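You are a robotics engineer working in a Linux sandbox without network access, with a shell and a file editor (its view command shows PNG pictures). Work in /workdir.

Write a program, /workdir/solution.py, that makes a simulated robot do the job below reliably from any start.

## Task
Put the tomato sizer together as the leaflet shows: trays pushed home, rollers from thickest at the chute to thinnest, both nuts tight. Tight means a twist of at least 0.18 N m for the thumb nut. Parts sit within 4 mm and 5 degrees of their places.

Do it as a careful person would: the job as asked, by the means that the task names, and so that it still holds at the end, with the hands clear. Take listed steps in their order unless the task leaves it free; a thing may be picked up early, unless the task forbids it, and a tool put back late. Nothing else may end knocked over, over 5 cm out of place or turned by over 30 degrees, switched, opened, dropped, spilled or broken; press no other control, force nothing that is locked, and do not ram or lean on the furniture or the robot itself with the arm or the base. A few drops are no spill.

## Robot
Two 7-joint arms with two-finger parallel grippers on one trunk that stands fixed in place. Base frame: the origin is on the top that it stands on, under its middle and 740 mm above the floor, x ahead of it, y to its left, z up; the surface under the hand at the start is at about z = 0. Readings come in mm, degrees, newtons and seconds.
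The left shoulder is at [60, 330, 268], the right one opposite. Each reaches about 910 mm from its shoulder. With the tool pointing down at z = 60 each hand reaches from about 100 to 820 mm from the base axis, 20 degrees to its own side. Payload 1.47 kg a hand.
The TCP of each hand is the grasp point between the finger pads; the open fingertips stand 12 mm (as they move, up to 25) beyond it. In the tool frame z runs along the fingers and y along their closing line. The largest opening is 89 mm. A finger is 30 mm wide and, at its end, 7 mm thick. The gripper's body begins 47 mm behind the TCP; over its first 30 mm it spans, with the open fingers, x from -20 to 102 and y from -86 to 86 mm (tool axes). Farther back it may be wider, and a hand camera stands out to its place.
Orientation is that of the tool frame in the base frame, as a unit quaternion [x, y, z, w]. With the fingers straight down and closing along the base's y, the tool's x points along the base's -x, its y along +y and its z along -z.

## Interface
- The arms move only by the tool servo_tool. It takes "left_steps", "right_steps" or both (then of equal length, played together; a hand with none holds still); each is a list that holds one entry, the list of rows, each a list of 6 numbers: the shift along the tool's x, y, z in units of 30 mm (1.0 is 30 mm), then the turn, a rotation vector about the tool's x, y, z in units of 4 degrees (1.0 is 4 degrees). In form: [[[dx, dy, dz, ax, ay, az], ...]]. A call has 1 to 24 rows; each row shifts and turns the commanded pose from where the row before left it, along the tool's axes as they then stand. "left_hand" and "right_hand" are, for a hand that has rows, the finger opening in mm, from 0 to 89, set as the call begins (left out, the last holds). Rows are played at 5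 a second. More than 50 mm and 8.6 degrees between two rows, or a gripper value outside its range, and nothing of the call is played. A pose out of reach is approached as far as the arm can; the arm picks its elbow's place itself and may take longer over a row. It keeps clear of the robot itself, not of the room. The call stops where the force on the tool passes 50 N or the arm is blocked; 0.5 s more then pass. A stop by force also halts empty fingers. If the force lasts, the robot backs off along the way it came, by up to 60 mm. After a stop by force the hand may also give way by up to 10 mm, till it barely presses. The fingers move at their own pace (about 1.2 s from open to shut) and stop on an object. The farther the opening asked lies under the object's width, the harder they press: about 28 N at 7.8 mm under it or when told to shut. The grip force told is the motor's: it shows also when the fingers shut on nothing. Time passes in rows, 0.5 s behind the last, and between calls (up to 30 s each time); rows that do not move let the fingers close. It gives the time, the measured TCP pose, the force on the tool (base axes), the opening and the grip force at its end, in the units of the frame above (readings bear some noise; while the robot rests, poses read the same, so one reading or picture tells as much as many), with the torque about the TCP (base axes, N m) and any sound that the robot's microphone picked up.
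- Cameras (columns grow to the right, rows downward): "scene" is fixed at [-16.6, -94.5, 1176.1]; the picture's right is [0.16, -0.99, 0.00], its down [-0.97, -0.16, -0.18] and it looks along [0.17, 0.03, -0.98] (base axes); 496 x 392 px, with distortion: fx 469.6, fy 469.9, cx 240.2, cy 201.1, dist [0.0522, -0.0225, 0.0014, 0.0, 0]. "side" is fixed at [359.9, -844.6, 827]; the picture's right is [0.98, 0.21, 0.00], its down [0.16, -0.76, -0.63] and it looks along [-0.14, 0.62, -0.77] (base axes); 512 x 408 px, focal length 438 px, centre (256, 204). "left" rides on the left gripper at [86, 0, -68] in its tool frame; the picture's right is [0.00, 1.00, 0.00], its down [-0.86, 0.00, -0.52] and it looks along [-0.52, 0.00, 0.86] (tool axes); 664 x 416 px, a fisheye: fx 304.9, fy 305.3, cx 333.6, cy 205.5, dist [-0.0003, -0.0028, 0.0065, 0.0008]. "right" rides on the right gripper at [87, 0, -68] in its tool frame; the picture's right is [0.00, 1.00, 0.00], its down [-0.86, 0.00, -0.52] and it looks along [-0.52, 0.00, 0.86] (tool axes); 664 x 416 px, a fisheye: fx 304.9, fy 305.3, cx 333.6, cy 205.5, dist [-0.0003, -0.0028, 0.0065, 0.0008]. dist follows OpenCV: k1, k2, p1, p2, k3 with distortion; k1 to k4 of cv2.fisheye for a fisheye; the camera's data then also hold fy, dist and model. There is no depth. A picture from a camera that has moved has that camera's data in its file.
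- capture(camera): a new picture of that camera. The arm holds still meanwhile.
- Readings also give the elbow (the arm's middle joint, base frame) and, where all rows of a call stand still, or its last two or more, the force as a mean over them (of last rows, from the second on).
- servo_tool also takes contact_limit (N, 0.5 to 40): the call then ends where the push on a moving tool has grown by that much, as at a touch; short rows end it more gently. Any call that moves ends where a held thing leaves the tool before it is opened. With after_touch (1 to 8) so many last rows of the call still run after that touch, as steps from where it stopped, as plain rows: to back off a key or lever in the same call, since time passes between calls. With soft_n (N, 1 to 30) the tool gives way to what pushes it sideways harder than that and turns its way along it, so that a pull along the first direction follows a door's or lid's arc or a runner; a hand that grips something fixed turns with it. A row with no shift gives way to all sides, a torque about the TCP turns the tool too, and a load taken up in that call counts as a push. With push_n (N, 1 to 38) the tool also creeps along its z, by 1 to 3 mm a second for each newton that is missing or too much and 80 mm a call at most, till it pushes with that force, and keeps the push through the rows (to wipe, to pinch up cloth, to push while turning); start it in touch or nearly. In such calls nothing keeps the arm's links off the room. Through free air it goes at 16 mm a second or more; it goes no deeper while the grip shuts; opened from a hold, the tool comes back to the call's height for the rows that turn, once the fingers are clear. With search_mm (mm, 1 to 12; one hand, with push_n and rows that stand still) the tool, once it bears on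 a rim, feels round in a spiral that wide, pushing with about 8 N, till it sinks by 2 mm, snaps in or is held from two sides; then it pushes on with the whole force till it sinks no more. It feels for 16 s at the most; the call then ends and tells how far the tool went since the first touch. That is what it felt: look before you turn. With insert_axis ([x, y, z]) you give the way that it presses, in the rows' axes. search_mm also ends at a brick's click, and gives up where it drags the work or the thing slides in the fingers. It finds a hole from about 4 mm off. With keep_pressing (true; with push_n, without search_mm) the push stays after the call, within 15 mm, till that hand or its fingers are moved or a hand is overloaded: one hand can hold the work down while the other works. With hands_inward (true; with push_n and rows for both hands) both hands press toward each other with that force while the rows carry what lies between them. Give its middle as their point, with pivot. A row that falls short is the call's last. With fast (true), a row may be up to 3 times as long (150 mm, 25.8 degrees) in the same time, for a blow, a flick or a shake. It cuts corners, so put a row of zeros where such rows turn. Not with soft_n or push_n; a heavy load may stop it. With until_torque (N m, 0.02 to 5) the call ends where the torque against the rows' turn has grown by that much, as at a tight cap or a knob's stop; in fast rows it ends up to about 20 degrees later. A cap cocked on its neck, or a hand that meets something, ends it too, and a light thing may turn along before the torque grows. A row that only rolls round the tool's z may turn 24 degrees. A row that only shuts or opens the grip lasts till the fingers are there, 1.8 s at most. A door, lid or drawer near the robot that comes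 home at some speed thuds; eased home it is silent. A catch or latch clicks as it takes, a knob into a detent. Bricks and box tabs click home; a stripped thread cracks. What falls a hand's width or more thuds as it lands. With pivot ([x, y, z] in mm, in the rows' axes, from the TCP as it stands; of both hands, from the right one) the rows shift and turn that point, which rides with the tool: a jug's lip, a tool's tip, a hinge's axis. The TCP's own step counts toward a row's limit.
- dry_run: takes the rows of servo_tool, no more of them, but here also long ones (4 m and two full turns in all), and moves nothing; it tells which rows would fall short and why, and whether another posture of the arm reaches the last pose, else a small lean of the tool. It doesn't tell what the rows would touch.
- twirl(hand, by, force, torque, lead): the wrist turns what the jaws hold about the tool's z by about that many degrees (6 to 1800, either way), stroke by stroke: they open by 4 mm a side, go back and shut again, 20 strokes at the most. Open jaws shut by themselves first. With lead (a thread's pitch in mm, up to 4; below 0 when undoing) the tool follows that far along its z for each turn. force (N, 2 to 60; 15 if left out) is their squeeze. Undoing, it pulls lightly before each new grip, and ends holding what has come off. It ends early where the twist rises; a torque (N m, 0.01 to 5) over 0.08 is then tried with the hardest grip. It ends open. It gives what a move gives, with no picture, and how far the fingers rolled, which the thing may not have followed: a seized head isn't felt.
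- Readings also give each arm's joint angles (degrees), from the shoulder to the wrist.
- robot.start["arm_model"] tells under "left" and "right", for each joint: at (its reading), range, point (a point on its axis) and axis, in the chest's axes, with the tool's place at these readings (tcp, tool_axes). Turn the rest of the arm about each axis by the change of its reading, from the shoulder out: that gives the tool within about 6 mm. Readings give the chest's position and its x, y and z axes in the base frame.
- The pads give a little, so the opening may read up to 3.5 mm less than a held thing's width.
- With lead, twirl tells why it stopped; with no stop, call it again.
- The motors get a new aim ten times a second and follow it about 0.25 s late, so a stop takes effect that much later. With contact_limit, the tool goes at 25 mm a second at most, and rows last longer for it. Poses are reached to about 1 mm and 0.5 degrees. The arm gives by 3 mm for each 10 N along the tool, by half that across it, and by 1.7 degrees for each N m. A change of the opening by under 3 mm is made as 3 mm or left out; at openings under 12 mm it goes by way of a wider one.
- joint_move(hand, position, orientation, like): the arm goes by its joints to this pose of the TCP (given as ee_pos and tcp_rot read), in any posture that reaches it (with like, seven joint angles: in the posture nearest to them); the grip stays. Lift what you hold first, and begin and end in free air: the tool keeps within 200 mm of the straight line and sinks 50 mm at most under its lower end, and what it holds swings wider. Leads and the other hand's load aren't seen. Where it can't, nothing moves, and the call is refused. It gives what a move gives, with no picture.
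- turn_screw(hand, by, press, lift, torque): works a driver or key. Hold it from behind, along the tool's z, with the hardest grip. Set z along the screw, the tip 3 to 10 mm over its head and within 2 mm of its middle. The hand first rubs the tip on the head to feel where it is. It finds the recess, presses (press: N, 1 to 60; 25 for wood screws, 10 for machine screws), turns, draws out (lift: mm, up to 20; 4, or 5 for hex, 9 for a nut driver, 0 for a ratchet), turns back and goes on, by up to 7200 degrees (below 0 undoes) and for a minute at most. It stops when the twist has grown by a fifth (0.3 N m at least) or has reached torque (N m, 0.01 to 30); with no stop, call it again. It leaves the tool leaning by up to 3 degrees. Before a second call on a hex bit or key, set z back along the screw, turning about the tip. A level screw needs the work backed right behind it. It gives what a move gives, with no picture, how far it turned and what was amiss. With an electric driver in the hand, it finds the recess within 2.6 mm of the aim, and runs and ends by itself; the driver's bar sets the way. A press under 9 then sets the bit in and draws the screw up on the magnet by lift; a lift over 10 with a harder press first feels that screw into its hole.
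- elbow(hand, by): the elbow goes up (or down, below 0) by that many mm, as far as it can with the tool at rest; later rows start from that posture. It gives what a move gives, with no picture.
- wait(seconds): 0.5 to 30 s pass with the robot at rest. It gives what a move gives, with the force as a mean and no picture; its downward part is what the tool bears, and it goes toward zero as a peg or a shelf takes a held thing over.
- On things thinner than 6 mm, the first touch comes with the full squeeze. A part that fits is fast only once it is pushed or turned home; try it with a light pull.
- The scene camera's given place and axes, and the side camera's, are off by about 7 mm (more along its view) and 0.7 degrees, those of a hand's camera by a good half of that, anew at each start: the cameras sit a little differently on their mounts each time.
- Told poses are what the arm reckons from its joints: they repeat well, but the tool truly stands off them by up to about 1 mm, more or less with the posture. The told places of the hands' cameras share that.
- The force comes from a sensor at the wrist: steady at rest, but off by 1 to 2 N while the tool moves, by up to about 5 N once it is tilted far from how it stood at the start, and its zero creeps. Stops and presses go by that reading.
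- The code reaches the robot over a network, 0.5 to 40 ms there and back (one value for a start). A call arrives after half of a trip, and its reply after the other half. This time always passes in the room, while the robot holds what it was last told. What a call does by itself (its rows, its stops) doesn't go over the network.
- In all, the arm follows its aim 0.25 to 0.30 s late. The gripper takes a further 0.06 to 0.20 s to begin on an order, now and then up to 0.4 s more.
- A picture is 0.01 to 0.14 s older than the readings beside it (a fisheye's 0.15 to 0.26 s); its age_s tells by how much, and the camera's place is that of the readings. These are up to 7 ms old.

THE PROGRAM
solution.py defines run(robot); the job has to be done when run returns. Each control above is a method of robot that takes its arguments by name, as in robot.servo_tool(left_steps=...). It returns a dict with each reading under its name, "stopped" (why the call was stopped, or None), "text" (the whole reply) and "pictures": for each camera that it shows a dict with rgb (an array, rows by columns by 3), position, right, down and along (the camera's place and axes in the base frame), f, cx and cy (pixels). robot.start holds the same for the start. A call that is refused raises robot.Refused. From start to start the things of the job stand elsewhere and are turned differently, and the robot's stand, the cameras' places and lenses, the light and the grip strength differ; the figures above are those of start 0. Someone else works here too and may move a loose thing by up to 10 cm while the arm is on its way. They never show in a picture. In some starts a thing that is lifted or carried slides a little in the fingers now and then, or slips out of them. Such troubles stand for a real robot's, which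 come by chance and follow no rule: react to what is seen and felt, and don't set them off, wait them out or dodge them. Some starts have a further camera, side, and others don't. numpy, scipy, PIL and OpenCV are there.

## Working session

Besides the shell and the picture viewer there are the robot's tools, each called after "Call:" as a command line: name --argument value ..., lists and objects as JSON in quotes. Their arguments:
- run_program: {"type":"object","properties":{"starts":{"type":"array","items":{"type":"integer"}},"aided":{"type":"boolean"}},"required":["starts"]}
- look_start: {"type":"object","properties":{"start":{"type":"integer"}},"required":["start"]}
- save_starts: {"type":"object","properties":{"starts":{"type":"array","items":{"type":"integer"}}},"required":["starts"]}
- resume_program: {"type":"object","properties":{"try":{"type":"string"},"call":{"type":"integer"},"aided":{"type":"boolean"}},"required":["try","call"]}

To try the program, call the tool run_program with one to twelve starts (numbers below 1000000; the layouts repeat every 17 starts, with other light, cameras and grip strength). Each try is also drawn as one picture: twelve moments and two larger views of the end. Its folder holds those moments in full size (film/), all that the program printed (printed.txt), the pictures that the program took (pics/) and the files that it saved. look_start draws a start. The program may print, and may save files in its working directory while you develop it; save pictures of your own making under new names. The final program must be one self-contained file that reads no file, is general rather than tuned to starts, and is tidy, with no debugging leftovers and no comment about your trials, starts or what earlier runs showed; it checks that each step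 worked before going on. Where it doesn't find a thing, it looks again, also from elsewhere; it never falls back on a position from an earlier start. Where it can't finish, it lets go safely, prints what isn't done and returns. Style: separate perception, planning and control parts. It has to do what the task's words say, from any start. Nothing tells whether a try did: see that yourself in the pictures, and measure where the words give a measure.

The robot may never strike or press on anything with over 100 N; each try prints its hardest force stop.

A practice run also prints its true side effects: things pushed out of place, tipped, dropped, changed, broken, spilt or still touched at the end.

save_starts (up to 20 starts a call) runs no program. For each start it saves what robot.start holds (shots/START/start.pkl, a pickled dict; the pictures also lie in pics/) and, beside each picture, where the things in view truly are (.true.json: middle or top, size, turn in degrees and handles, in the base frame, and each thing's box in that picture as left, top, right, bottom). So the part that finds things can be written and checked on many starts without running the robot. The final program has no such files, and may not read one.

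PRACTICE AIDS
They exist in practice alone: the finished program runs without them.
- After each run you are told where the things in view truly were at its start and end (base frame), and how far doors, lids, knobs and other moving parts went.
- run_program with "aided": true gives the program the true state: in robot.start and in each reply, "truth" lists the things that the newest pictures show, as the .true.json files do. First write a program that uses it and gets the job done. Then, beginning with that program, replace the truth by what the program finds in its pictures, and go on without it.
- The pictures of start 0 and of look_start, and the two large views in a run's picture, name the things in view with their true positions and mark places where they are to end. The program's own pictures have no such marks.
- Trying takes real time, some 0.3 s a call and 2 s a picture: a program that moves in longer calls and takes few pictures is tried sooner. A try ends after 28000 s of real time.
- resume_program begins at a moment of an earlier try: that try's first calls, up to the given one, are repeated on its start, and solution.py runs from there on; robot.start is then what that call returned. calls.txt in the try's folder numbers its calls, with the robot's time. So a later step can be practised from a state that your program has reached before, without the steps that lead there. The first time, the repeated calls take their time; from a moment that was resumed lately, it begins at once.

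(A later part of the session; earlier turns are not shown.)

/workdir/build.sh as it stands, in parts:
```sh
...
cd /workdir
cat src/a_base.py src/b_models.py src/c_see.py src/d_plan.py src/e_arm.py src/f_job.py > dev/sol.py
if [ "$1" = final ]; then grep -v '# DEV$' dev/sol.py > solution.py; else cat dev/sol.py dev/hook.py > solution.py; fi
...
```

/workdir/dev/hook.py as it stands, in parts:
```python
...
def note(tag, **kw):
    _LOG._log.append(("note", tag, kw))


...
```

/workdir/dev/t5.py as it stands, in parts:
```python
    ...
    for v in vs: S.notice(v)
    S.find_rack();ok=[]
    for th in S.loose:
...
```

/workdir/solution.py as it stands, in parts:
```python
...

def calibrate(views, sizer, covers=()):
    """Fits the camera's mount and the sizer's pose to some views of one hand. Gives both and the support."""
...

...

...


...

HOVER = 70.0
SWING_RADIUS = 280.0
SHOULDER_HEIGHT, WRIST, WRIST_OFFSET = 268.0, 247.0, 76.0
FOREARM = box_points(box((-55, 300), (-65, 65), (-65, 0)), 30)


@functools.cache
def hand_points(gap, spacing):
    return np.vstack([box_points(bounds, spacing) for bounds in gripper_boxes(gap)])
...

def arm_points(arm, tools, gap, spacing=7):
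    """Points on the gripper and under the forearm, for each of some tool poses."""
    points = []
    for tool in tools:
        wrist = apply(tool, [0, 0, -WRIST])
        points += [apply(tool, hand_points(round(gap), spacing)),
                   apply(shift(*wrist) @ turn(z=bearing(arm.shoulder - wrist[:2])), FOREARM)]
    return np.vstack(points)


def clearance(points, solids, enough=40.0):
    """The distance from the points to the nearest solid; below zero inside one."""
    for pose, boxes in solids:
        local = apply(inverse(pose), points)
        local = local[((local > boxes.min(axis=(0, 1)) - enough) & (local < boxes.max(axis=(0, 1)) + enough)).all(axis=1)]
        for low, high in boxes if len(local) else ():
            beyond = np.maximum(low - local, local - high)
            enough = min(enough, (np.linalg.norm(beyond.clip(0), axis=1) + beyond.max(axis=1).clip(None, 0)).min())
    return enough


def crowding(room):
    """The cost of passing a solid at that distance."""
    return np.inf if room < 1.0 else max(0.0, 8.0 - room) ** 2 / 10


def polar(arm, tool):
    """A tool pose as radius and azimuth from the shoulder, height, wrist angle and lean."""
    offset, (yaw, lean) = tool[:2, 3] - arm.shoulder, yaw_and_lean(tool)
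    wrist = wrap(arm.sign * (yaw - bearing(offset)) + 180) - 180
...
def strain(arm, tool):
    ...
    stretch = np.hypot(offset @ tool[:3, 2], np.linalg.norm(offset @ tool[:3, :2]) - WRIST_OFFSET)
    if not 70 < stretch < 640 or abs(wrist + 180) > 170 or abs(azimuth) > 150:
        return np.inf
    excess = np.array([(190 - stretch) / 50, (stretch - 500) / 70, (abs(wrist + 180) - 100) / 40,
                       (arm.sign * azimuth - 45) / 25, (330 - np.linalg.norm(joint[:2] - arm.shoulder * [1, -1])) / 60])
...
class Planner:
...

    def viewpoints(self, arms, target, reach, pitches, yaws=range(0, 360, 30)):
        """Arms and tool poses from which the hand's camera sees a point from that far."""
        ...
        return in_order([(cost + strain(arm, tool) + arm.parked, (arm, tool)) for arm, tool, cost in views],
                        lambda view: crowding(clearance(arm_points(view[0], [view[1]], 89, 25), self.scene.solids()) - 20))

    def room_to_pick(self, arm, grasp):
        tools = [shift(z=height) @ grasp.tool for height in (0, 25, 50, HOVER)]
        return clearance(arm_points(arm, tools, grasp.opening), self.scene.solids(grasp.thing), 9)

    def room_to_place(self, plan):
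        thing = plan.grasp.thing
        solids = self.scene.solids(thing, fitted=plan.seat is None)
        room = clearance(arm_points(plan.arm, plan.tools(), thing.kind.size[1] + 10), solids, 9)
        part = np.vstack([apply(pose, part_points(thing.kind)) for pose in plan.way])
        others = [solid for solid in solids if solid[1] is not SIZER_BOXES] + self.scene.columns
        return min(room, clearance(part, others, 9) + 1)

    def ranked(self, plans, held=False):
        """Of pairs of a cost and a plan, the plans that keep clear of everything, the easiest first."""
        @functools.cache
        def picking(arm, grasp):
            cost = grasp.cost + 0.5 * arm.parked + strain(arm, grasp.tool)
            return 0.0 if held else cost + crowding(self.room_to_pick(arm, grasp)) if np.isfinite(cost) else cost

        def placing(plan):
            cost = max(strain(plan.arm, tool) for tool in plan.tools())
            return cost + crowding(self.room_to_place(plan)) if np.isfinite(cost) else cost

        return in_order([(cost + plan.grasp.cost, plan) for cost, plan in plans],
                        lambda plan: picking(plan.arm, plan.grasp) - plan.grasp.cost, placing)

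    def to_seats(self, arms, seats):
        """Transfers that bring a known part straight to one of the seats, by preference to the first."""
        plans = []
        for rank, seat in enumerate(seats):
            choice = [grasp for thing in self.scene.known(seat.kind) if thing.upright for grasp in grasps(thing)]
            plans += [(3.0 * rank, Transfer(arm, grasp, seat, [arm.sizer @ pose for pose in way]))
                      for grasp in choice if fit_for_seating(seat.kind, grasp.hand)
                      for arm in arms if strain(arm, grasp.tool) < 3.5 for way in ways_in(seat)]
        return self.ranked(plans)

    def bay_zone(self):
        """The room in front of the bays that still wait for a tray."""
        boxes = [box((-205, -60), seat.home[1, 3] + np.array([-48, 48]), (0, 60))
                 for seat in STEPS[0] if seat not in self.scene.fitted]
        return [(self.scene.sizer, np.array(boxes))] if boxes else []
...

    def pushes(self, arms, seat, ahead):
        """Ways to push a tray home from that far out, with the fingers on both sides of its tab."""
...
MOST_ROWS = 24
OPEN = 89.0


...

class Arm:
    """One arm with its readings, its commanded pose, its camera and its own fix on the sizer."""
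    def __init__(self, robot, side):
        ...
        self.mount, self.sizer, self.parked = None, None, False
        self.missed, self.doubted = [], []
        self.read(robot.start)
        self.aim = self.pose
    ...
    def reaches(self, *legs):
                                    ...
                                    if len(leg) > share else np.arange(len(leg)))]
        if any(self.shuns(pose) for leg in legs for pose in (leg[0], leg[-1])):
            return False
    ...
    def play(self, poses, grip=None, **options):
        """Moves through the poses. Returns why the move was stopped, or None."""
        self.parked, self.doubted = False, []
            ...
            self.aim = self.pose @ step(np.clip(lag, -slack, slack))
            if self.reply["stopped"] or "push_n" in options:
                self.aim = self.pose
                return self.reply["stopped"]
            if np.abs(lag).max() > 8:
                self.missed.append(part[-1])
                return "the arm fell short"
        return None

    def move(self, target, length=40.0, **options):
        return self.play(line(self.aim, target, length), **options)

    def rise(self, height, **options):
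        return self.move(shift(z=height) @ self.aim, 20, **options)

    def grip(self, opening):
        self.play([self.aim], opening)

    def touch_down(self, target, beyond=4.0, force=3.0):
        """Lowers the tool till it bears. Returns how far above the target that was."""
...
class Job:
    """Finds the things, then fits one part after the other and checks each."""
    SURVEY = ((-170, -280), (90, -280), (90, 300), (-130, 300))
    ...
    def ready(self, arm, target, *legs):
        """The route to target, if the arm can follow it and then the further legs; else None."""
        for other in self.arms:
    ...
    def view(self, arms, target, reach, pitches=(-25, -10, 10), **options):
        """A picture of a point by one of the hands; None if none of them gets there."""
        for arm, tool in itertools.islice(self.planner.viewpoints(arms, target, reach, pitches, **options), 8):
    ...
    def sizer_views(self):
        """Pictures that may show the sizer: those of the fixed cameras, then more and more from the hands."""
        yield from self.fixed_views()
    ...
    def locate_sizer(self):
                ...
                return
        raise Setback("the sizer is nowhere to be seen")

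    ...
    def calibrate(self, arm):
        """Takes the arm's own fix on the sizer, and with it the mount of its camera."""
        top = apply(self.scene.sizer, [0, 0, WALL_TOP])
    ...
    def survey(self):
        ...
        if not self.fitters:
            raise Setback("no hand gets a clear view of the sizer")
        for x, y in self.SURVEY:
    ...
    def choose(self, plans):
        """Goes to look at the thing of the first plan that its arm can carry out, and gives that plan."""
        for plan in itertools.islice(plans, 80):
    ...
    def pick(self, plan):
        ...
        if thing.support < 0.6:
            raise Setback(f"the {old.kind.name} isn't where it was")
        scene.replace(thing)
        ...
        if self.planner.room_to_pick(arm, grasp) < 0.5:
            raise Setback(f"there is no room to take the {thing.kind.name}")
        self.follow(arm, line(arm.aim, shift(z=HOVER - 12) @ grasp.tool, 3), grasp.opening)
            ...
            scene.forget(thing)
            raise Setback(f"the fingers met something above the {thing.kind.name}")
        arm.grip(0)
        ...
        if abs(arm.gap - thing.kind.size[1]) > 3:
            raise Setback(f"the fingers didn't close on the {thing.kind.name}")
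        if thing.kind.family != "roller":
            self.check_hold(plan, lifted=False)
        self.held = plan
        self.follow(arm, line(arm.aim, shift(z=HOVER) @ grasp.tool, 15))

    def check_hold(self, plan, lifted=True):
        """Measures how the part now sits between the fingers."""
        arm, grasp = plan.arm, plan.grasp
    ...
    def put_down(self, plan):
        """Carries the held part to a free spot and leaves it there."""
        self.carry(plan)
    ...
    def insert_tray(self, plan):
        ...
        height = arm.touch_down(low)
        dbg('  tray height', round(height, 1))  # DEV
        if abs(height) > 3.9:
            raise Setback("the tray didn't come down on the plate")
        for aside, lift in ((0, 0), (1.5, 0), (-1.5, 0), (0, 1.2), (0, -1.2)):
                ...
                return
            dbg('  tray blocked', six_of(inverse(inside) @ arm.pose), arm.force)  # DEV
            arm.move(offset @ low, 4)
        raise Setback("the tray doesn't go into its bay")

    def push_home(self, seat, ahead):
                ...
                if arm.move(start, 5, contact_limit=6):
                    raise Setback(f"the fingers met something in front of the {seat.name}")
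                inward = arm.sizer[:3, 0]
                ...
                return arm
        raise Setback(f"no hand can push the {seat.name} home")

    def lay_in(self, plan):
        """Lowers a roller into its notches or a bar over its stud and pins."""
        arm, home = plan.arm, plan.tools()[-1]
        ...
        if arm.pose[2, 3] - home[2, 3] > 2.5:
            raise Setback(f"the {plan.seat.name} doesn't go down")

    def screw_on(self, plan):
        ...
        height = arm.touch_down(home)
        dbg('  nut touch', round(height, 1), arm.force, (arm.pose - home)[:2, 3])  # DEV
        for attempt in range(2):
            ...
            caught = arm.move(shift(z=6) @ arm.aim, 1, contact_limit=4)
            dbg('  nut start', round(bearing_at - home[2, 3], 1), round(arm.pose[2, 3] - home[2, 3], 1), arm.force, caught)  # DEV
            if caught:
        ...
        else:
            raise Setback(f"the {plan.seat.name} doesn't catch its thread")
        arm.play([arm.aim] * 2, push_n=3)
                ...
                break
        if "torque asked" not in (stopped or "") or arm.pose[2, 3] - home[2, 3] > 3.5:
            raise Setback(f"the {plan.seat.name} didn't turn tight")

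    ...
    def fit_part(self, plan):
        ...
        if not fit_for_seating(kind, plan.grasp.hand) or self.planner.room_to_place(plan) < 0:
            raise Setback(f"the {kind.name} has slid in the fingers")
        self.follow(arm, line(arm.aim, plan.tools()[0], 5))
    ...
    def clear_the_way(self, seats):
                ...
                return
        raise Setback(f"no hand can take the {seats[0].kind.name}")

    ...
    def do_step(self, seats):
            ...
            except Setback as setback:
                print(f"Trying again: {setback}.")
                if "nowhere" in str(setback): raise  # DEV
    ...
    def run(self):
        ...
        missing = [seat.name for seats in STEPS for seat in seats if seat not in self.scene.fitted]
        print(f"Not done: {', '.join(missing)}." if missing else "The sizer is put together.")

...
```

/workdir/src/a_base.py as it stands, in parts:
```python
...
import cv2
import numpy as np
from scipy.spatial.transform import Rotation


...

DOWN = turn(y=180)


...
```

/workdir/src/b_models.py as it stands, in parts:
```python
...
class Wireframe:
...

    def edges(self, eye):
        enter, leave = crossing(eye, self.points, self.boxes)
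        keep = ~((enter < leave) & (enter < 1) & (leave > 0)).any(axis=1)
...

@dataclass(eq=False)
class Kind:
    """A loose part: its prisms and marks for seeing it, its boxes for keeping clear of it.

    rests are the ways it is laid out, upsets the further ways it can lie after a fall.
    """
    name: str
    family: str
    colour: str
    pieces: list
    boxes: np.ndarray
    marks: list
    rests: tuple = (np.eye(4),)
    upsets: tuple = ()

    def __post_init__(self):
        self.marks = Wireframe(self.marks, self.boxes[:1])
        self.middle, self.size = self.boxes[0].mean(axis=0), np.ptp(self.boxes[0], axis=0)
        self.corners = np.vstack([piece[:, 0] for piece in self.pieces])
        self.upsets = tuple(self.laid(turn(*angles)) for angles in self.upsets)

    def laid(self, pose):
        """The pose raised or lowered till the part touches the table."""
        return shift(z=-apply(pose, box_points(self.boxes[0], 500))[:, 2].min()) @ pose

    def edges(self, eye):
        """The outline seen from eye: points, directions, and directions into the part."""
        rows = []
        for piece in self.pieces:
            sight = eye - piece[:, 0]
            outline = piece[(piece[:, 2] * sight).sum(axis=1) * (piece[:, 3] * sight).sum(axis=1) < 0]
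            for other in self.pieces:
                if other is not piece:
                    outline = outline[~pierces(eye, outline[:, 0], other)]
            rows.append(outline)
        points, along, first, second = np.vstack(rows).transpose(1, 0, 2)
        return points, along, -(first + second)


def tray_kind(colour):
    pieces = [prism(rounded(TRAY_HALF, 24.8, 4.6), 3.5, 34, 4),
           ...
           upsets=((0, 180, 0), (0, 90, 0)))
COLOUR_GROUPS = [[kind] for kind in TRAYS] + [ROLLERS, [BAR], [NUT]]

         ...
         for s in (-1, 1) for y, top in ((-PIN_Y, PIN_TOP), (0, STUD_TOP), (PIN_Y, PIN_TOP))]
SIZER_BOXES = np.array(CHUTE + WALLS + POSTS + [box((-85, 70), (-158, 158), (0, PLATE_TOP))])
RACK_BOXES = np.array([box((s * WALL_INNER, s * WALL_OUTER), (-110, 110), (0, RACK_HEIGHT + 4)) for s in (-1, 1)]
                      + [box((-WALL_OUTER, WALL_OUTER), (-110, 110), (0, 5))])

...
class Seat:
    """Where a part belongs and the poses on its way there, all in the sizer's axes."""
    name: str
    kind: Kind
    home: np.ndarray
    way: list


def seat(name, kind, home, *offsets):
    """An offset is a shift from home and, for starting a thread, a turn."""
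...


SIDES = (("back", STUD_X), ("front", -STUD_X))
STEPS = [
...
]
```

```bash
cd /workdir && cp -r src dev/src_v1 && python - <<'E'
def sub(f,a,b,n=1):
    s=open(f).read();assert a in s,(f,a);open(f,'w').write(s.replace(a,b) if n==0 else s.replace(a,b,n))
def between(f,a,b,new):
    s=open(f).read();i=s.index(a);j=s.index(b,i) if b else len(s);open(f,'w').write(s[:i]+new+s[j:])
B='src/b_models.py';C='src/c_see.py'
sub('src/a_base.py','import numpy as np\n','import numpy as np\nfrom scipy import ndimage\n')
sub('src/a_base.py','''DOWN = turn(y=180)
''','''def about(point, rotation):
    return shift(*point) @ rotation @ shift(*-point)


def level_axes(origin, y_axis):
    """Axes with the given y and a level x."""
    axes, x_axis = shift(*origin), unit(np.cross(y_axis, [0, 0, 1]))
    axes[:3, :3] = np.c_[x_axis, y_axis, np.cross(x_axis, y_axis)]
    return axes


DOWN = turn(y=180)
''')
between(B,'@dataclass(eq=False)\nclass Kind','    def edges(self, eye):\n        """The outline','''@dataclass(eq=False)
class Kind:
    """A loose part: its prisms and marks for seeing it, its boxes for keeping clear of it.

    sides are the turns by which it can lie on the table, the right way up first.
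    """
    name: str
    family: str
    colour: str
    body: np.ndarray
    pieces: list
    boxes: list
    marks: list
    sides: tuple

    def __post_init__(self):
        self.boxes, self.marks = np.array(self.boxes), Wireframe(self.marks, [self.body])
        self.middle, self.size = self.body.mean(axis=0), np.ptp(self.body, axis=0)
        self.points = np.vstack([box_points(bounds, 8) for bounds in self.boxes])
        self.sides = [self.laid(turn(*angles)) for angles in self.sides]

    def laid(self, pose):
        """The pose shifted so that the part touches the table with its middle over the origin."""
        return shift(*-apply(pose, self.middle)[:2], -apply(pose, self.points)[:, 2].min()) @ pose

    def settled(self, pose):
        """The pose in which the part lies on the table on the side that is most nearly down."""
        up = pose[2, :3]
        if self is NUT and abs(up[2]) < 0.65:
            side = unit(up * [1, 1, 0])
        else:
            side = max((side[2, :3] for side in self.sides), key=up.dot)
        axis = np.cross(pose[:3, :3] @ side, [0, 0, 1])
        angle = np.degrees(np.arctan2(np.linalg.norm(axis), side @ up))
        return shift(*apply(pose, self.middle)[:2]) @ self.laid(turn(*unit(axis) * angle) @ pose)

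''')
between(B,'def tray_kind','COLOUR_GROUPS','''def steps_round(radius):
    """Half sides of three rectangles that together fill a circle."""
    return radius * np.array([[1, 0.33], [0.76, 0.76], [0.33, 1]])


def tray_kind(colour):
    body = box((-TRAY_HALF, TRAY_HALF), (-25, 25), (0, 34))
    pieces = [prism(rounded(TRAY_HALF, 24.8, 4.6), 3.5, 34, 4),
              prism(rectangle((1 - TAB_END, -TRAY_HALF), (-4.5, 4.5)), 12, 32, 3)]
    rim = [row for s in (-1, 1) for row in edge((-45, s * 22.3, 34), (45, s * 22.3, 34), 6, (0, s, 0))
           + edge((s * 50.3, -18, 34), (s * 50.3, 18, 34), 6, (s, 0, 0))]
    return Kind(f"{colour} tray", "tray", colour, body, pieces, [body, box((-TAB_END, -TRAY_HALF), (-5, 5), (12, 32))],
                rim, ((0, 0, 0), (90, 0, 0), (-90, 0, 0), (180, 0, 0)))


def roller_kind(name, radius):
    length = -ROLLER_HALF, ROLLER_HALF
    piece = prism(circle(radius - 0.15), 0.5 - ROLLER_HALF, ROLLER_HALF - 0.5, 4, turn(y=90))
    return Kind(f"{name} roller", "roller", "blue", box(length, (-radius, radius), (-radius, radius)), [piece],
                [box(length, (-y, y), (-z, z)) for y, z in steps_round(radius)] + AXLES, [], ((0, 0, 0),))


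def bar_kind():
    body = box((-125, 125), (-8, 8), (0, BAR_HEIGHT))
    holes = bore(0, 3.6, BAR_HEIGHT) + bore(PIN_Y, 3.2, BAR_HEIGHT) + bore(-PIN_Y, 3.2, BAR_HEIGHT)
    return Kind("keeper bar", "bar", "orange", body, [prism(rectangle((-124.6, 124.6), (-7.9, 7.9)), 0.4, BAR_HEIGHT, 3)],
                [body], holes, ((0, 0, 0), (90, 0, 0), (-90, 0, 0)))


def nut_kind():
    pieces = [prism(circle(13.4), 5.2, 16.8, 3), prism(circle(7.9, 24), 0.2, 5.2, 3)]
    boxes = [box((-x, x), (-y, y), (5, NUT_HEIGHT)) for x, y in steps_round(13.5)] + [box((-7, 7), (-7, 7), (0, 5))]
    return Kind("thumb nut", "nut", "black", box((-13.5, 13.5), (-13.5, 13.5), (0, NUT_HEIGHT)), pieces, boxes,
                bore(0, 4.0, NUT_HEIGHT), ((0, 0, 0), (180, 0, 0)))


AXLES = [box((s * ROLLER_HALF, s * 62), (-4, 4), (-4, 4)) for s in (-1, 1)]
TRAYS = [tray_kind(colour) for colour in ("green", "yellow", "red")]
ROLLERS = [roller_kind(*entry) for entry in (("thickest", 20.0), ("thick", 17.0), ("thin", 14.0), ("thinnest", 11.0))]
BAR, NUT = bar_kind(), nut_kind()
''')
sub(B,'''SIZER_BOXES = np.array(CHUTE + WALLS + POSTS + [box((-85, 70), (-158, 158), (0, PLATE_TOP))])
RACK_BOXES = np.array([box((s * WALL_INNER, s * WALL_OUTER), (-110, 110), (0, RACK_HEIGHT + 4)) for s in (-1, 1)]
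                      + [box((-WALL_OUTER, WALL_OUTER), (-110, 110), (0, 5))])''','''SIZER_BOXES = np.array(CHUTE + WALLS + POSTS + [box((-85, 70), (-158, 158), (0, PLATE_TOP))])
RACK_BOXES = np.array([box((s * 44, s * 54), (-110, 110), (0, RACK_HEIGHT + 4)) for s in (-1, 1)]
                      + [box((-60, 60), (-110, 110), (0, 5))])''')
sub(B,'''    """Where a part belongs and the poses on its way there, all in the sizer's axes."""
    name: str
    kind: Kind
    home: np.ndarray
    way: list


def seat(name, kind, home, *offsets):
    """An offset is a shift from home and, for starting a thread, a turn."""
    return Seat(name, kind, home, [shift(*offset[:3]) @ home @ turn(0, 0, *offset[3:]) for offset in offsets])
''','''    """Where a part belongs, in the sizer's axes."""
    name: str
    kind: Kind
    home: np.ndarray
''')
between(B,'STEPS = [',None,'''STEPS = [
    [Seat(kind.name, kind, shift(WALL_INNER - TRAY_HALF, y, PLATE_TOP)) for kind, y in zip(TRAYS, BAYS)],
    [Seat(kind.name, kind, shift(0, y, AXLE_HEIGHT)) for kind, y in zip(ROLLERS, NOTCHES)],
    [Seat(f"{side} keeper bar", BAR, shift(x, 0, WALL_TOP) @ turn(z=90)) for side, x in SIDES],
    [Seat(f"{side} thumb nut", NUT, shift(x, 0, WALL_TOP + BAR_HEIGHT)) for side, x in SIDES],
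]
SEATS = [seat for seats in STEPS for seat in seats]
''')
between(C,'@dataclass(eq=False)\nclass Thing',None,'''@dataclass(eq=False)
class Thing:
    """A part at a pose, with the shares of its outline and of its marks that pictures confirmed."""
    kind: Kind
    pose: np.ndarray
    support: float = 1.0
    marked: float = 0.5
    shown: float = 1.0
    quality: float = 0.0

    @property
    def middle(self):
        return apply(self.pose, self.kind.middle)

    @property
    def points(self):
        return apply(self.pose, self.kind.points)

    @property
    def solid(self):
        return self.pose, self.kind.boxes

    @property
    def lowest(self):
        return self.points[:, 2].min()

    @property
    def merit(self):
        return self.support + 0.4 * self.marked

    @property
    def laid_out(self):
        """Whether it lies so that it can go straight to its seat."""
        return slant(self.pose) < 20 if self.kind.family == "roller" else slant(self.pose) < 4 and self.lowest < 1

    def overlaps(self, other):
        return (np.abs(apply(inverse(self.pose), other.middle) - self.kind.middle) < self.kind.size / 2).all()


def hidden(eye, points, solids):
    """Which points lie behind one of the solids, which are pairs of a pose and boxes."""
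    result = np.zeros(len(points), bool)
    for pose, boxes in solids:
        local = inverse(pose)
        enter, leave = crossing(apply(local, eye), apply(local, points), boxes)
        result |= ((enter < leave) & (enter < 1) & (leave > 0)).any(axis=1)
    return result


@dataclass
class Cover:
    """What keeps a part from being seen: solids that may stand before it, and those of its own colour."""
    solids: list
    alike: list

    def hides(self, eye, points):
        return hidden(eye, points, self.solids)

    def confuses(self, eye, points):
        return hidden(eye, eye + 3 * (points - eye), self.alike)


@dataclass
class Exposed:
    """The edges of a model at a pose that can be seen in spite of a cover."""
    model: object
    pose: np.ndarray
    cover: Cover

    def edges(self, eye):
        points, along, inward = self.model.edges(eye)
        sight = apply(self.pose, eye), apply(self.pose, points)
        keep = ~self.cover.hides(*sight) & ~self.cover.confuses(*sight)
        return points[keep], along[keep], inward[keep]


def refit(views, thing, reach, cover=Cover([], []), spread=(20, 20, 0, 0, 0, 15), axes=None):
    """Fits a part that lies within reach (mm) of where it is thought to be.

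    spread tells how far it may shift and turn in the given axes (else level ones at its middle).
    """
    kind, axes = thing.kind, shift(*thing.middle) if axes is None else axes
    if kind.family == "roller":
        cover = Cover(cover.solids + [(thing.pose, np.array(AXLES))], cover.alike)
    if kind is NUT and abs(thing.pose[2, 2]) > 0.99:
        spread = (*spread[:5], 0)
    own, scale = inverse(axes) @ thing.pose, np.mean([view.scale(thing.middle) for view in views])
    widest, tolerance = max(reach * scale, 3.0), max(1.0, 0.7 * scale)

    def terms(model, colour):
        return [Term(view, Exposed(model, thing.pose, cover),
                     lambda x, toward=inverse(view.pose) @ axes: toward @ step(x) @ own, colour) for view in views]

    def support(group):
        expected = [term.expected for term in group]
        return np.dot([term.support(x, tolerance) for term in group], expected) / max(sum(expected), 1)

    outlines, marks = terms(kind, kind.colour), terms(kind.marks, None)
    x = fit(outlines + marks * int(scale > 1.1 and kind.family != "tray"), spread,
            np.geomspace(widest, 2.0, 3 + int(np.log2(widest))))
    for term in marks:
        term.match(x, 2.0)
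    steepness = -unit(thing.middle - views[0].pose[:3, 3])[2]
    return Thing(kind, axes @ step(x) @ own, support(outlines),
                 support(marks) if sum(term.expected for term in marks) > 6 else 0.5,
                 max(term.shown for term in outlines), support(outlines) ** 2 * steepness * np.sqrt(scale))


def find_in_hand(view, thing, cover, lifted):
    """Fits a held part. Still on its ground it may lie off centre; lifted it may have sunk or tilted."""
    axes = level_axes(apply(view.tool, [0, 0, 17]), view.tool[:3, 1])
    if lifted:
        spread = {"nut": (0, 0.2, 5, 0, 0, 0), "bar": (0, 0.2, 5, 0, 5, 0.3)}.get(thing.kind.family, (1, 0.2, 5, 0, 5, 0.3))
        starts = [shift(z=z) @ turn(y=tilt * spread[4]) for z, tilt in ((0, 0), (-5, 0), (-3, 1.5), (-3, -1.5))]
    else:
        spread, starts = (5, 0.2, 0, 0, 0, 0.3), [shift(x=x) for x in (0, 6, -6)]
    fits = [refit([view], Thing(thing.kind, axes @ start @ inverse(axes) @ thing.pose), 4, cover, spread, axes)
            for start in starts]
    return max(fits, key=lambda fitted: fitted.merit + 0.05 * (fitted is fits[0]))


def patches(view, colour, height):
    """Patches of a colour, taken to lie at that height: pose along the patch, length, width."""
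    mask = cv2.morphologyEx((view.mask(colour) * view.usable()).astype(np.uint8), cv2.MORPH_OPEN, np.ones((3, 3)))
    eye = view.pose[:3, 3]
    for contour in cv2.findContours(mask, cv2.RETR_EXTERNAL, cv2.CHAIN_APPROX_NONE)[0]:
        rays = view.rays(contour[:, 0].astype(float))
        if len(rays) < 14 or rays[:, 2].max() > -0.25:
            continue
        outline = eye + rays * (height - eye[2]) / rays[:, 2:]
        centre, (length, width), heading = cv2.minAreaRect(outline[:, :2].astype(np.float32))
        if length < width:
            length, width, heading = width, length, heading + 90
        yield shift(*centre) @ turn(z=heading), length, width


def identify(view, kinds, place, length, width, racked):
    """The part, of one of these kinds and the right way up, that a patch shows whole; else None."""
    fits = []
    for kind in kinds:
        low, high = kind.boxes.min(axis=(0, 1)), kind.boxes.max(axis=(0, 1))
        tab = low[0] + high[0]
        if 0.85 * (kind.size[0] - tab) < length < 1.2 * (kind.size[0] - tab) + 25 and -0.4 < width / kind.size[1] - 1 < 2:
            for heading in (0, 180) if tab else (0,):
                pose = place @ turn(z=heading) @ shift(x=-tab / 2) @ (shift(z=RACK_HEIGHT) if racked else kind.sides[0])
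                walls = [(pose @ shift(z=-RACK_HEIGHT), RACK_BOXES[:2])] if racked else []
                fits.append(refit([view], Thing(kind, pose), 12, Cover(walls, [])))
    best = max(fits, key=lambda thing: thing.merit, default=None)
    return best if best and best.support > 0.72 and best.shown > 0.75 else None


class Carving:
    """The room round a place, in cells: where several views show a colour, and where they rule it out."""
    CELL = 4.0

    def __init__(self, views, colour, near, cover):
        self.corner = np.r_[near[:2] - 180, -6.0]
        cells = np.moveaxis(np.indices((91, 91, 40)), 0, 3) * self.CELL + self.corner
        flat = cells.reshape(len(cells), -1, 3)
        shown = np.array([view.plan(view.mask(colour), flat).ravel() > 0.5 for view in views])
        clear = np.array([view.plan(view.usable(), flat).ravel() > 0.99 for view in views])
        points, fresh = flat.reshape(-1, 3), shown & clear
        wanted = np.flatnonzero(fresh.any(axis=0))
        for k, view in enumerate(views):
            clear[k, wanted] &= ~cover.hides(view.pose[:3, 3], points[wanted])
            fresh[k, wanted] &= clear[k, wanted] & ~cover.confuses(view.pose[:3, 3], points[wanted])
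        empty = ((clear & ~shown).any(axis=0) | (points[:, 2] < 0)).reshape(cells.shape[:3])
        filled = (fresh.sum(axis=0) >= 2).reshape(empty.shape) & ~empty
        self.field = ndimage.gaussian_filter(filled - ndimage.distance_transform_edt(empty).clip(0, 8) / 2, 0.7)
        labels, _ = ndimage.label(ndimage.binary_dilation(filled))
        sizes = np.bincount(labels[filled], minlength=1)
        self.lumps = [cells[filled & (labels == label)] for label in np.argsort(-sizes)[:4] if sizes[label] > 25]

    def best_pose(self, kind, lump):
        """The pose in which a part best fills a lump, by a narrowing random search."""
        chance, points = np.random.default_rng(0), (kind.points - kind.middle)[::len(kind.points) // 120 + 1]
        places, turns = lump[chance.integers(len(lump), size=2000)], Rotation.random(2000, 0)
        for scatter in np.geomspace(15, 1, 14):
            spots = (places[:, None] + points @ turns.as_matrix().transpose(0, 2, 1) - self.corner) / self.CELL
            score = ndimage.map_coordinates(self.field, np.moveaxis(spots, 2, 0), order=1, cval=-1).mean(axis=1)
            order = np.argsort(-score)
            pose = shift(*places[order[0]]) @ turn(*turns[order[0]].as_rotvec(degrees=True))
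            kept, noise = np.tile(order[:80], 10), chance.normal(0, scatter, (2, 800, 3)) * (np.arange(800) >= 80)[:, None]
            places, turns = places[kept] + 0.6 * noise[0], Rotation.from_rotvec(noise[1], degrees=True) * turns[kept]
        return pose @ shift(*-kind.middle)


def tidy_pose(kind, pose):
    """Of the poses that look the same, the most upright; a round part gets a level y."""
    up = pose[2, :3]
    angles = {"roller": (-bearing(up[:0:-1]), 0, 0), "nut": (0, 0, bearing(up)), "bar": (180 * (up[2] < 0), 0, 0)}
    return pose @ about(kind.middle, turn(*angles.get(kind.family, (0, 0, 0))))


def locate(views, kind, near, cover):
    """A part that may lie anywhere near a place and any way up, from several views; else None."""
    variants = {"tray": [turn(z=z) @ turn(x=x) for z in (0, 180) for x in (0, 90, 180, 270)],
                "bar": [turn(x=x) for x in (0, 45, 90, 135)], "roller": [np.eye(4)],
                "nut": [turn(z=z) @ turn(x=x) for x, z in ((0, 0), (180, 0), (90, 0), (90, 90), (90, 180), (90, 270))]}
    carving = Carving(views, kind.colour, near, cover)
    for lump in carving.lumps:
        rough, fits = carving.best_pose(kind, lump), []
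        for variant in variants[kind.family]:
            thing = Thing(kind, rough @ about(kind.middle, variant))
            for reach in (7, 3):
                thing = refit(views, thing, reach, cover, (8, 8, 8, 12, 12, 12))
            thing.pose = tidy_pose(kind, thing.pose)
            flat = Thing(kind, kind.settled(thing.pose))
            if abs(flat.middle[2] - thing.middle[2]) < 5:
                fits.append((0.08, refit(views, flat, 3, cover)))
            if thing.lowest > -3:
                fits.append((0.0, thing))
        _, best = max(fits, key=lambda entry: entry[0] + entry[1].merit, default=(0, None))
        if best: dbg('  locate', kind.name, len(views), len(lump), best.middle, round(slant(best.pose)), round(best.lowest, 1), round(best.support, 2), round(best.marked, 2), round(best.shown, 2), sorted({(round(b + t.merit, 2), round(slant(t.pose))) for b, t in fits})[::-1][:4])  # DEV
        if best and best.support > 0.6 and best.shown > 0.3:
            best.quality = np.inf
            return best
    return None


class Scene:
    """What is known of the table: the sizer, the leaflet, the rack and the parts.

    upset holds the colours of which a part has fallen; one view doesn't tell how these lie.
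    """
    WORK_AREA = box((-400, 340), (-560, 510), (-50, 200))
    MAST = np.eye(4), np.array([box((-50, 50), (-50, 50), (0, 1000))])
    UNSEEN = np.array([box((90, 350), (-260, 260), (0, 130)), box((160, 350), (-260, 260), (130, 270))])

    def __init__(self, shoulders):
        self.sizer = self.leaflet = self.rack = None
        self.loose, self.fitted, self.hints, self.upset = [], {}, [], set()
        self.columns = [(shift(*at), np.array([box((-55, 55), (-55, 55), (0, 400))])) for at in shoulders]

    def fixtures(self):
        """Until the leaflet has been seen, all the room behind the sizer counts as taken."""
        leaflet = (self.sizer, self.UNSEEN) if self.leaflet is None else (self.leaflet, SHEET_BOXES)
        solids = [self.MAST, (self.sizer, SIZER_BOXES), (self.sizer, SURROUNDINGS), leaflet, (self.rack, RACK_BOXES)]
        return [solid for solid in solids if solid[0] is not None]

    def things(self, without=None):
        return [thing for thing in self.loose + list(self.fitted.values()) if thing is not without]

    def solids(self, without=None):
        return self.fixtures() + [thing.solid for thing in self.things(without)]

    def cover(self, colour, without=None):
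        alike = [(thing.pose, thing.kind.boxes + [[-2.5], [2.5]]) for thing in self.things(without)
                 if thing.kind.colour == colour]
        alike += [(self.leaflet, SHEET_BOXES), (self.rack if colour == "black" else None, RACK_BOXES)]
        return Cover([solid for solid in self.solids(without) + self.columns if solid[1] is not self.UNSEEN],
                     [solid for solid in alike if solid[0] is not None])

    def within(self, point):
        local = apply(inverse(self.sizer), point)
        return (self.WORK_AREA[0] < local).all() and (local < self.WORK_AREA[1]).all()

    def known(self, kind):
        return [thing for thing in self.loose if thing.kind is kind]

    def missing(self, kind):
        return sum(seat.kind is kind for seat in SEATS) > sum(thing.kind is kind for thing in self.things())

    def forget(self, thing):
        self.loose = [other for other in self.loose if other is not thing]

    def hint(self, kind, point):
        self.hints.insert(0, (kind.colour, shift(*point[:2]), kind.size[0] * kind.size[1]))

    def gone(self, view, thing):
        """Whether the view shows the place of a thing without it."""
        eye = view.pose[:3, 3]
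        outline = apply(thing.pose, thing.kind.edges(apply(inverse(thing.pose), eye))[0])
        points = 0.7 * outline + 0.3 * thing.middle
        pixels = view.project(points)[:, None]
        seen = view.sample(view.usable(), pixels)[:, 0] > 0.99
        seen &= ~self.cover(thing.kind.colour, thing).hides(eye, points)
        return (unit(thing.middle - eye)[2] < -0.5 and seen.mean() > 0.6
                and view.sample(view.mask(thing.kind.colour), pixels)[seen].mean() < 0.2)

    def notice(self, view):
        """Takes over what a view shows of the loose parts. Patches that it can't name become hints."""
        eye, close = view.pose[:3, 3], view.tool is not None
        self.loose = [thing for thing in self.loose if not (close and self.gone(view, thing))]
        for kinds in COLOUR_GROUPS:
            colour, kinds = kinds[0].colour, [kind for kind in kinds if self.missing(kind) or self.known(kind)]
            cover = self.cover(colour)
            for place, length, width in patches(view, colour, kinds[0].size[2] / 2) if kinds else ():
                centre = apply(place, [0, 0, kinds[0].size[2] / 2])
                if not self.within(centre) or self.leaflet is not None and hidden(eye, centre[None], cover.solids[3:4])[0]:
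                    continue
                thing = close and colour not in self.upset and identify(view, kinds, place, length, width, self.racked(kinds, centre))
                if thing:
                    self.add(thing)
                elif width > 0.4 * kinds[-1].size[1] and length < 1.5 * kinds[0].size[0] + 60:
                    self.hints.append((colour, place, length * width))
        self.find_rack()

    def racked(self, kinds, point):
        """Whether a part seen at a point is to be taken as a roller in the rack."""
        return kinds[0].family == "roller" and (
            self.rack is None or (np.abs(apply(inverse(self.rack), point)[:2]) < [45, 125]).all())

    def add(self, thing):
        """Takes a part over, unless it is known better already or would have to lie inside the sizer."""
        single = thing.kind.family in ("tray", "roller")
        rivals = [old for old in self.loose if old.kind.colour == thing.kind.colour
                  and (old.overlaps(thing) or single and old.kind is thing.kind)]
        inside = (np.abs(apply(inverse(self.sizer), thing.middle)[:2]) < [WALL_OUTER, WALL_HALF]).all()
        if thing.quality == np.inf or not inside and all(thing.quality > old.quality or not old.overlaps(thing) for old in rivals):
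            self.loose = [old for old in self.loose if old not in rivals] + [thing]

    def leads(self, kind):
        """Places where an unnamed patch of a part's colour was seen, the likeliest first."""
        area = kind.size[0] * kind.size[1]
        hints = sorted((hint for hint in self.hints if hint[0] == kind.colour),
                       key=lambda hint: abs(np.log(hint[2] / area)))
        taken = [shift(*thing.middle) for thing in self.things() if thing.kind.colour == kind.colour]
        for _, place, _ in hints:
            if all(distance(place, other) > 20 for other in taken):
                yield place[:3, 3]

    def find_rack(self):
        racked = [thing for thing in self.loose
                  if thing.kind.family == "roller" and abs(thing.pose[2, 3] - RACK_HEIGHT) < 2]
        if len(racked) == len(ROLLERS) and "blue" not in self.upset:
            centre = np.mean([thing.pose[:2, 3] for thing in racked], axis=0)
            self.rack = shift(*centre) @ turn(z=bearing(racked[0].pose[:, 0]))
''')
sub(C,'''        self.total, self.expected = max(len(points), 1), 0
''','''        self.expected, self.shown = 0, 0.0
''')
sub(C,'''        self.expected = int(seen.sum())
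''','''        self.expected, self.shown = int(seen.sum()), float(seen.mean())
''')
E
```

```text
(no output)
```

```bash
cd /workdir && cat > dev/ed.py <<'E'
def sub(f,a,b,n=1):
    s=open(f).read();assert a in s,(f,a);open(f,'w').write(s.replace(a,b) if n==0 else s.replace(a,b,n))
def between(f,a,b,new):
    s=open(f).read();i=s.index(a);j=s.index(b,i) if b else len(s);open(f,'w').write(s[:i]+new+s[j:])
A0,B,C,P,A,J=['/workdir/src/'+n+'.py' for n in ('a_base','b_models','c_see','d_plan','e_arm','f_job')]
E
cd dev && python - <<'E'
from ed import *
sub(C,'''            cover = self.cover(colour)
            for place''','''            explained = [solid for solid in [(self.leaflet, SHEET_BOXES)] if self.leaflet is not None]
            explained += [(thing.pose, thing.kind.boxes + [[-4], [4]]) for thing in self.fitted.values()
                          if thing.kind.colour == colour]
            for place''')
sub(C,'''self.leaflet is not None and hidden(eye, centre[None], cover.solids[3:4])[0]:''','''hidden(eye, centre[None], explained)[0]:''')
sub(C,'''            self.rack is None or (np''','''            self.rack_filled < len(ROLLERS) or (np''')
sub(C,'''        self.columns = [''','''        self.rack_filled = 0
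        self.columns = [''')
between(C,'        if len(racked) == len(ROLLERS) and',None,'''        if len(racked) >= max(self.rack_filled, 1) and "blue" not in self.upset:
            centre = np.mean([thing.pose[:2, 3] for thing in racked], axis=0)
            self.rack, self.rack_filled = shift(*centre) @ turn(z=bearing(racked[0].pose[:, 0])), len(racked)
''')
between(P,'@functools.cache\ndef part_points','def arm_points','')
between(P,'def arm_points','def crowding','''def arm_points(arm, tools, gap, spacing=7):
    """Points on the gripper and under the forearm, one set for each of some tool poses."""
    sets = []
    for tool in tools:
        wrist = apply(tool, [0, 0, -WRIST])
        sets.append(np.vstack([apply(tool, hand_points(round(gap), spacing)),
                               apply(shift(*wrist) @ turn(z=bearing(arm.shoulder - wrist[:2])), FOREARM)]))
    return np.array(sets)


def distances(points, solids, enough):
    """The distance from each point to the nearest solid; below zero inside one."""
    flat = points.reshape(-1, 3)
    result = np.full(len(flat), float(enough))
    for pose, boxes in solids:
        local = apply(inverse(pose), flat)
        near = ((local > boxes.min(axis=(0, 1)) - enough) & (local < boxes.max(axis=(0, 1)) + enough)).all(axis=1)
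        if near.any():
            beyond = np.maximum(boxes[:, :1] - local[near], local[near] - boxes[:, 1:])
            each = np.linalg.norm(beyond.clip(0), axis=2) + beyond.max(axis=2).clip(None, 0)
            result[near] = np.minimum(result[near], each.min(axis=0))
    return result.reshape(points.shape[:-1])


def clearance(points, solids, enough=40.0):
    return distances(points, solids, enough).min()


''')
sub(P,'''    if not 70 < stretch < 640 or abs(wrist + 180) > 170 or abs(azimuth) > 150:
        return np.inf
    excess = np.array([(190 - stretch) / 50,''','''    if not 70 < stretch < 640 or abs(wrist + 180) > 170 or abs(azimuth) > 150 or slant(tool @ DOWN) > STEEPEST:
        return np.inf
    excess = np.array([(185 - stretch) / 40,''')
sub(P,'SWING_RADIUS = 280.0\n','SWING_RADIUS = 280.0\nSTEEPEST = 63.0\n')
between(P,'@dataclass(eq=False)\nclass Grasp','    def viewpoints','''@dataclass(eq=False)
class Grasp:
    """A way to take a thing: the tool's pose in the thing's axes, the width held and the opening before."""
    thing: Thing
    hand: np.ndarray
    width: float
    opening: float
    cost: float

    @property
    def tool(self):
        return self.thing.pose @ self.hand

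    @property
    def load(self):
        """The thing's points in the tool's axes."""
        return apply(inverse(self.hand), self.thing.kind.points)


def grasps(thing):
    """Grasps from above across a part's width, and across its height where it lies on its side."""
    kind, upright = thing.kind, slant(thing.pose) < 30
    places, depths, leans = {
        "tray": ((-22, -34, -10, 0, 28) if abs(thing.pose[2, 2]) > 0.7 else (-40, 40), (-2,), (0, 10, 20, 32)),
        "roller": ((0,) if thing.laid_out else (0, 22, -22), (-10, -4), (0, 14, 28)),
        "bar": ((0, -50, 50, -90, 90), (-2,), (0, 14)),
        "nut": ((0,), (-4,) if thing.lowest < 1 else (-4, 0, 3), (0, 15, 28))}[kind.family]
    stances = [(0, depth, lean, (depth - depths[0]) / 3 + (lean / 20) ** 2)
               for depth in depths for lean in {*leans, *np.negative(leans)}]
    if kind is NUT and not upright:
        stances.append((7 if slant(thing.pose) > 135 else 1, -4, -55, 2.0))
    closings = [(1, turn(z=heading)[:3, 1]) for heading in range(0, 360, 20 if kind is NUT else 180)]
    closings += [(2, [0, 0, sign]) for sign in (-1, 1) if kind.family != "roller"]
    for (axis, closing), place in itertools.product(closings, places):
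        closing, width = thing.pose[:3, :3] @ closing, kind.size[axis]
        if abs(closing[2]) > 0.5:
            continue
        axes = level_axes(apply(thing.pose, kind.middle + [place, 0, 0]), closing)
        for (ahead, depth, lean, cost), room in itertools.product(stances, (18, 9)):
            height = max(depth, 2.5 + 15 * abs(np.sin(np.radians(lean))) - axes[2, 3])
            tool = axes @ hand_pose([ahead, 0, height], 0, lean) @ shift(z=-tip_reach(width))
            cost += abs(place - places[0]) / 25 + (room < 18) * 0.7 + 20 * closing[2] ** 2
            yield Grasp(thing, inverse(thing.pose) @ tool, width, width + room, cost)


def quarter_turns(kind, pose):
    """How many quarter turns a part is from the right way up once it has settled."""
    return round(slant(kind.settled(pose)) / 90)


def outcomes(grasp):
    """Poses over the origin in which a held part can be let go, with their costs.

    A part that lies on a wrong side is also tipped, as far as it takes to make it fall on the next one.
    """
    kind, pose = grasp.thing.kind, grasp.thing.kind.settled(grasp.thing.pose)
    poses, turns = [pose], quarter_turns(kind, pose)
    if turns:
        axis, angle = ((pose @ grasp.hand)[:3, 1], 90) if kind is NUT else (pose[:3, 0], 48 if turns == 1 else 60)
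        poses += [turn(*sign * angle * axis) @ pose for sign in (-1, 1)]
    for pose in poses:
        pose = kind.laid(turn(z=-yaw_and_lean(pose @ grasp.hand)[0]) @ pose)
        fall = max(0.0, 1.5 - apply(pose @ grasp.hand, hand_points(round(grasp.width + RELEASE), 25))[:, 2].min())
        if fall < 12 and slant(pose @ grasp.hand @ DOWN) < STEEPEST:
            yield 8 * quarter_turns(kind, pose) + fall / 4, shift(z=fall) @ pose


def fit_for_seating(kind, hand):
    """Bars have to be held near the middle, and nuts on the axis that they are turned about."""
    aside = np.linalg.norm(apply(hand, [0, 0, 17])[:2])
    if kind is NUT:
        return aside < 3 and slant(hand) > 174
    return kind is not BAR or aside < 9 and slant(hand) > 165


def ways_in(seat):
    """The ways into a seat with their costs. A tray may enter askew to get past something in front of its bay."""
    home, family = seat.home, seat.kind.family
    if family == "tray":
        mouth = np.array([10 - WALL_OUTER, home[1, 3], 0])
        return [(abs(skew) / 2, [about(mouth, turn(z=skew)) @ shift(x, 0, z) @ home for x, z in ((-110, 12), (-110, 0), (-84, 0))]
                 + [shift(x=-TRAY_LEFT) @ home]) for skew in (0, 3, -3, 6, -6)]
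    if family == "nut":
        return [(0, [shift(z=z) @ home @ turn(z=heading - twist) for z, twist in ((16, 0), (0, 0), (0, 70), (0, 140))])
                for heading in range(0, 360, 30)]
    return [(0, [shift(z=z) @ home @ turn(z=heading) for z in (34 if family == "roller" else 27, 0)]) for heading in (0, 180)]


@dataclass(eq=False)
class Transfer:
    """One arm takes a thing and brings it through the poses of way, to a seat or (None) aside."""
    arm: object
    grasp: Grasp
    seat: Seat
    way: list

    def tools(self):
        return [pose @ self.grasp.hand for pose in self.way]


def courses(arm, first, last):
    """Ways between two polar poses as lists of small steps: round the shoulder, straight, and wide."""
    plans = [[first, last]]
    if np.abs(first - last)[[1, 3]].max() > 20:
        plans.insert(0, [first, *(np.r_[max(end[0], SWING_RADIUS), end[1:]] for end in (first, last)), last])
        bend = np.array([0, 25, 0, -25 * arm.sign, 0, 0]) * np.sign(last[1] - first[1])
        plans.append([first, *(np.r_[max(end[0], SWING_RADIUS), end[1:]] for end in (first + bend, last - bend)), last])
    for corners in plans:
        course = [first]
        for a, b in zip(corners, corners[1:]):
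            change = b - a
            count = int(max(np.hypot(change[0], change[2]) / 32, abs(change[1]) * max(a[0], b[0]) / 1800,
                            abs(change[1] + arm.sign * change[3]) / 6.5, np.linalg.norm(change[4:]) / 4.5) + 0.99)
            course += [a + change * (k + 1) / count for k in range(count)]
        yield course


class Planner:
    """Chooses arms, grasps and routes that keep clear of what the scene holds."""
    LOW_AIR = np.eye(4), np.array([box((-999, 1999), (-1999, 1999), (-50, 35))])

    def __init__(self, scene):
        self.scene = scene

    def route(self, arm, start, end, grasp=None, roll=None):
        """Up, across and down, with the open hand or with a grasped thing; None if there is no clear way."""
        first, last = polar(arm, start), polar(arm, end)
        if roll is not None:
            first[3] = roll + wrap(first[3] - roll)
        solids = self.scene.solids(grasp and grasp.thing) + [self.LOW_AIR]
        best = np.inf, None
        for rank, course in enumerate(courses(arm, first, last)):
            for floor in range(max(70, int(min(first[2], last[2]))), 400, 25):
                effort = 2 * rank + (floor - min(first[2], last[2])) / 100
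                if effort > best[0]:
                    break
                tools = [from_polar(arm, np.r_[values[:2], max(values[2], floor), values[3:]]) for values in course]
                rooms = distances(arm_points(arm, tools, grasp.width if grasp else OPEN, 25), solids, 20).min(axis=1)
                if grasp:
                    load = np.array([apply(tool, grasp.load[::2]) for tool in tools])
                    rooms = np.minimum(rooms, np.minimum(distances(load, solids, 20),
                                                         distances(load, self.scene.columns, 8) + 12).min(axis=1))
                cost = effort + ((20 - rooms) ** 2).sum() / 20
                if rooms.min() > 3 and cost < best[0]:
                    best = cost, line(start, tools[0], 40) + tools[1:] + line(tools[-1], end, 40)
                if rooms.min() >= 20:
                    break
        return best[1]

''')
between(P,'    def room_to_pick','    def pushes','''    def room_to_pick(self, arm, grasp):
        points = arm_points(arm, [shift(z=height) @ grasp.tool for height in (0, 25, 50, HOVER)], grasp.opening)
        return clearance(points, self.scene.solids(grasp.thing), 9) if points[..., 2].min() > 0.5 else 0.0

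    def room_to_place(self, plan):
        scene, thing = self.scene, plan.grasp.thing
        solids = scene.fixtures() + [other.solid for other in (scene.loose if plan.seat else scene.things()) if other is not thing]
        room = clearance(arm_points(plan.arm, plan.tools(), plan.grasp.width + RELEASE), solids, 9)
        part = np.vstack([apply(pose, thing.kind.points) for pose in plan.way])
        others = [solid for solid in solids if solid[1] is not SIZER_BOXES] + scene.columns
        return min(room, clearance(part, others, 9) + 1)

    def buried(self, thing):
        """Whether another loose part lies on a thing."""
        above = np.vstack([thing.points + [0, 0, height] for height in (12, 24)])
        return clearance(above, [other.solid for other in self.scene.loose
                                 if other is not thing and other.middle[2] > thing.middle[2] + 3]) < -1

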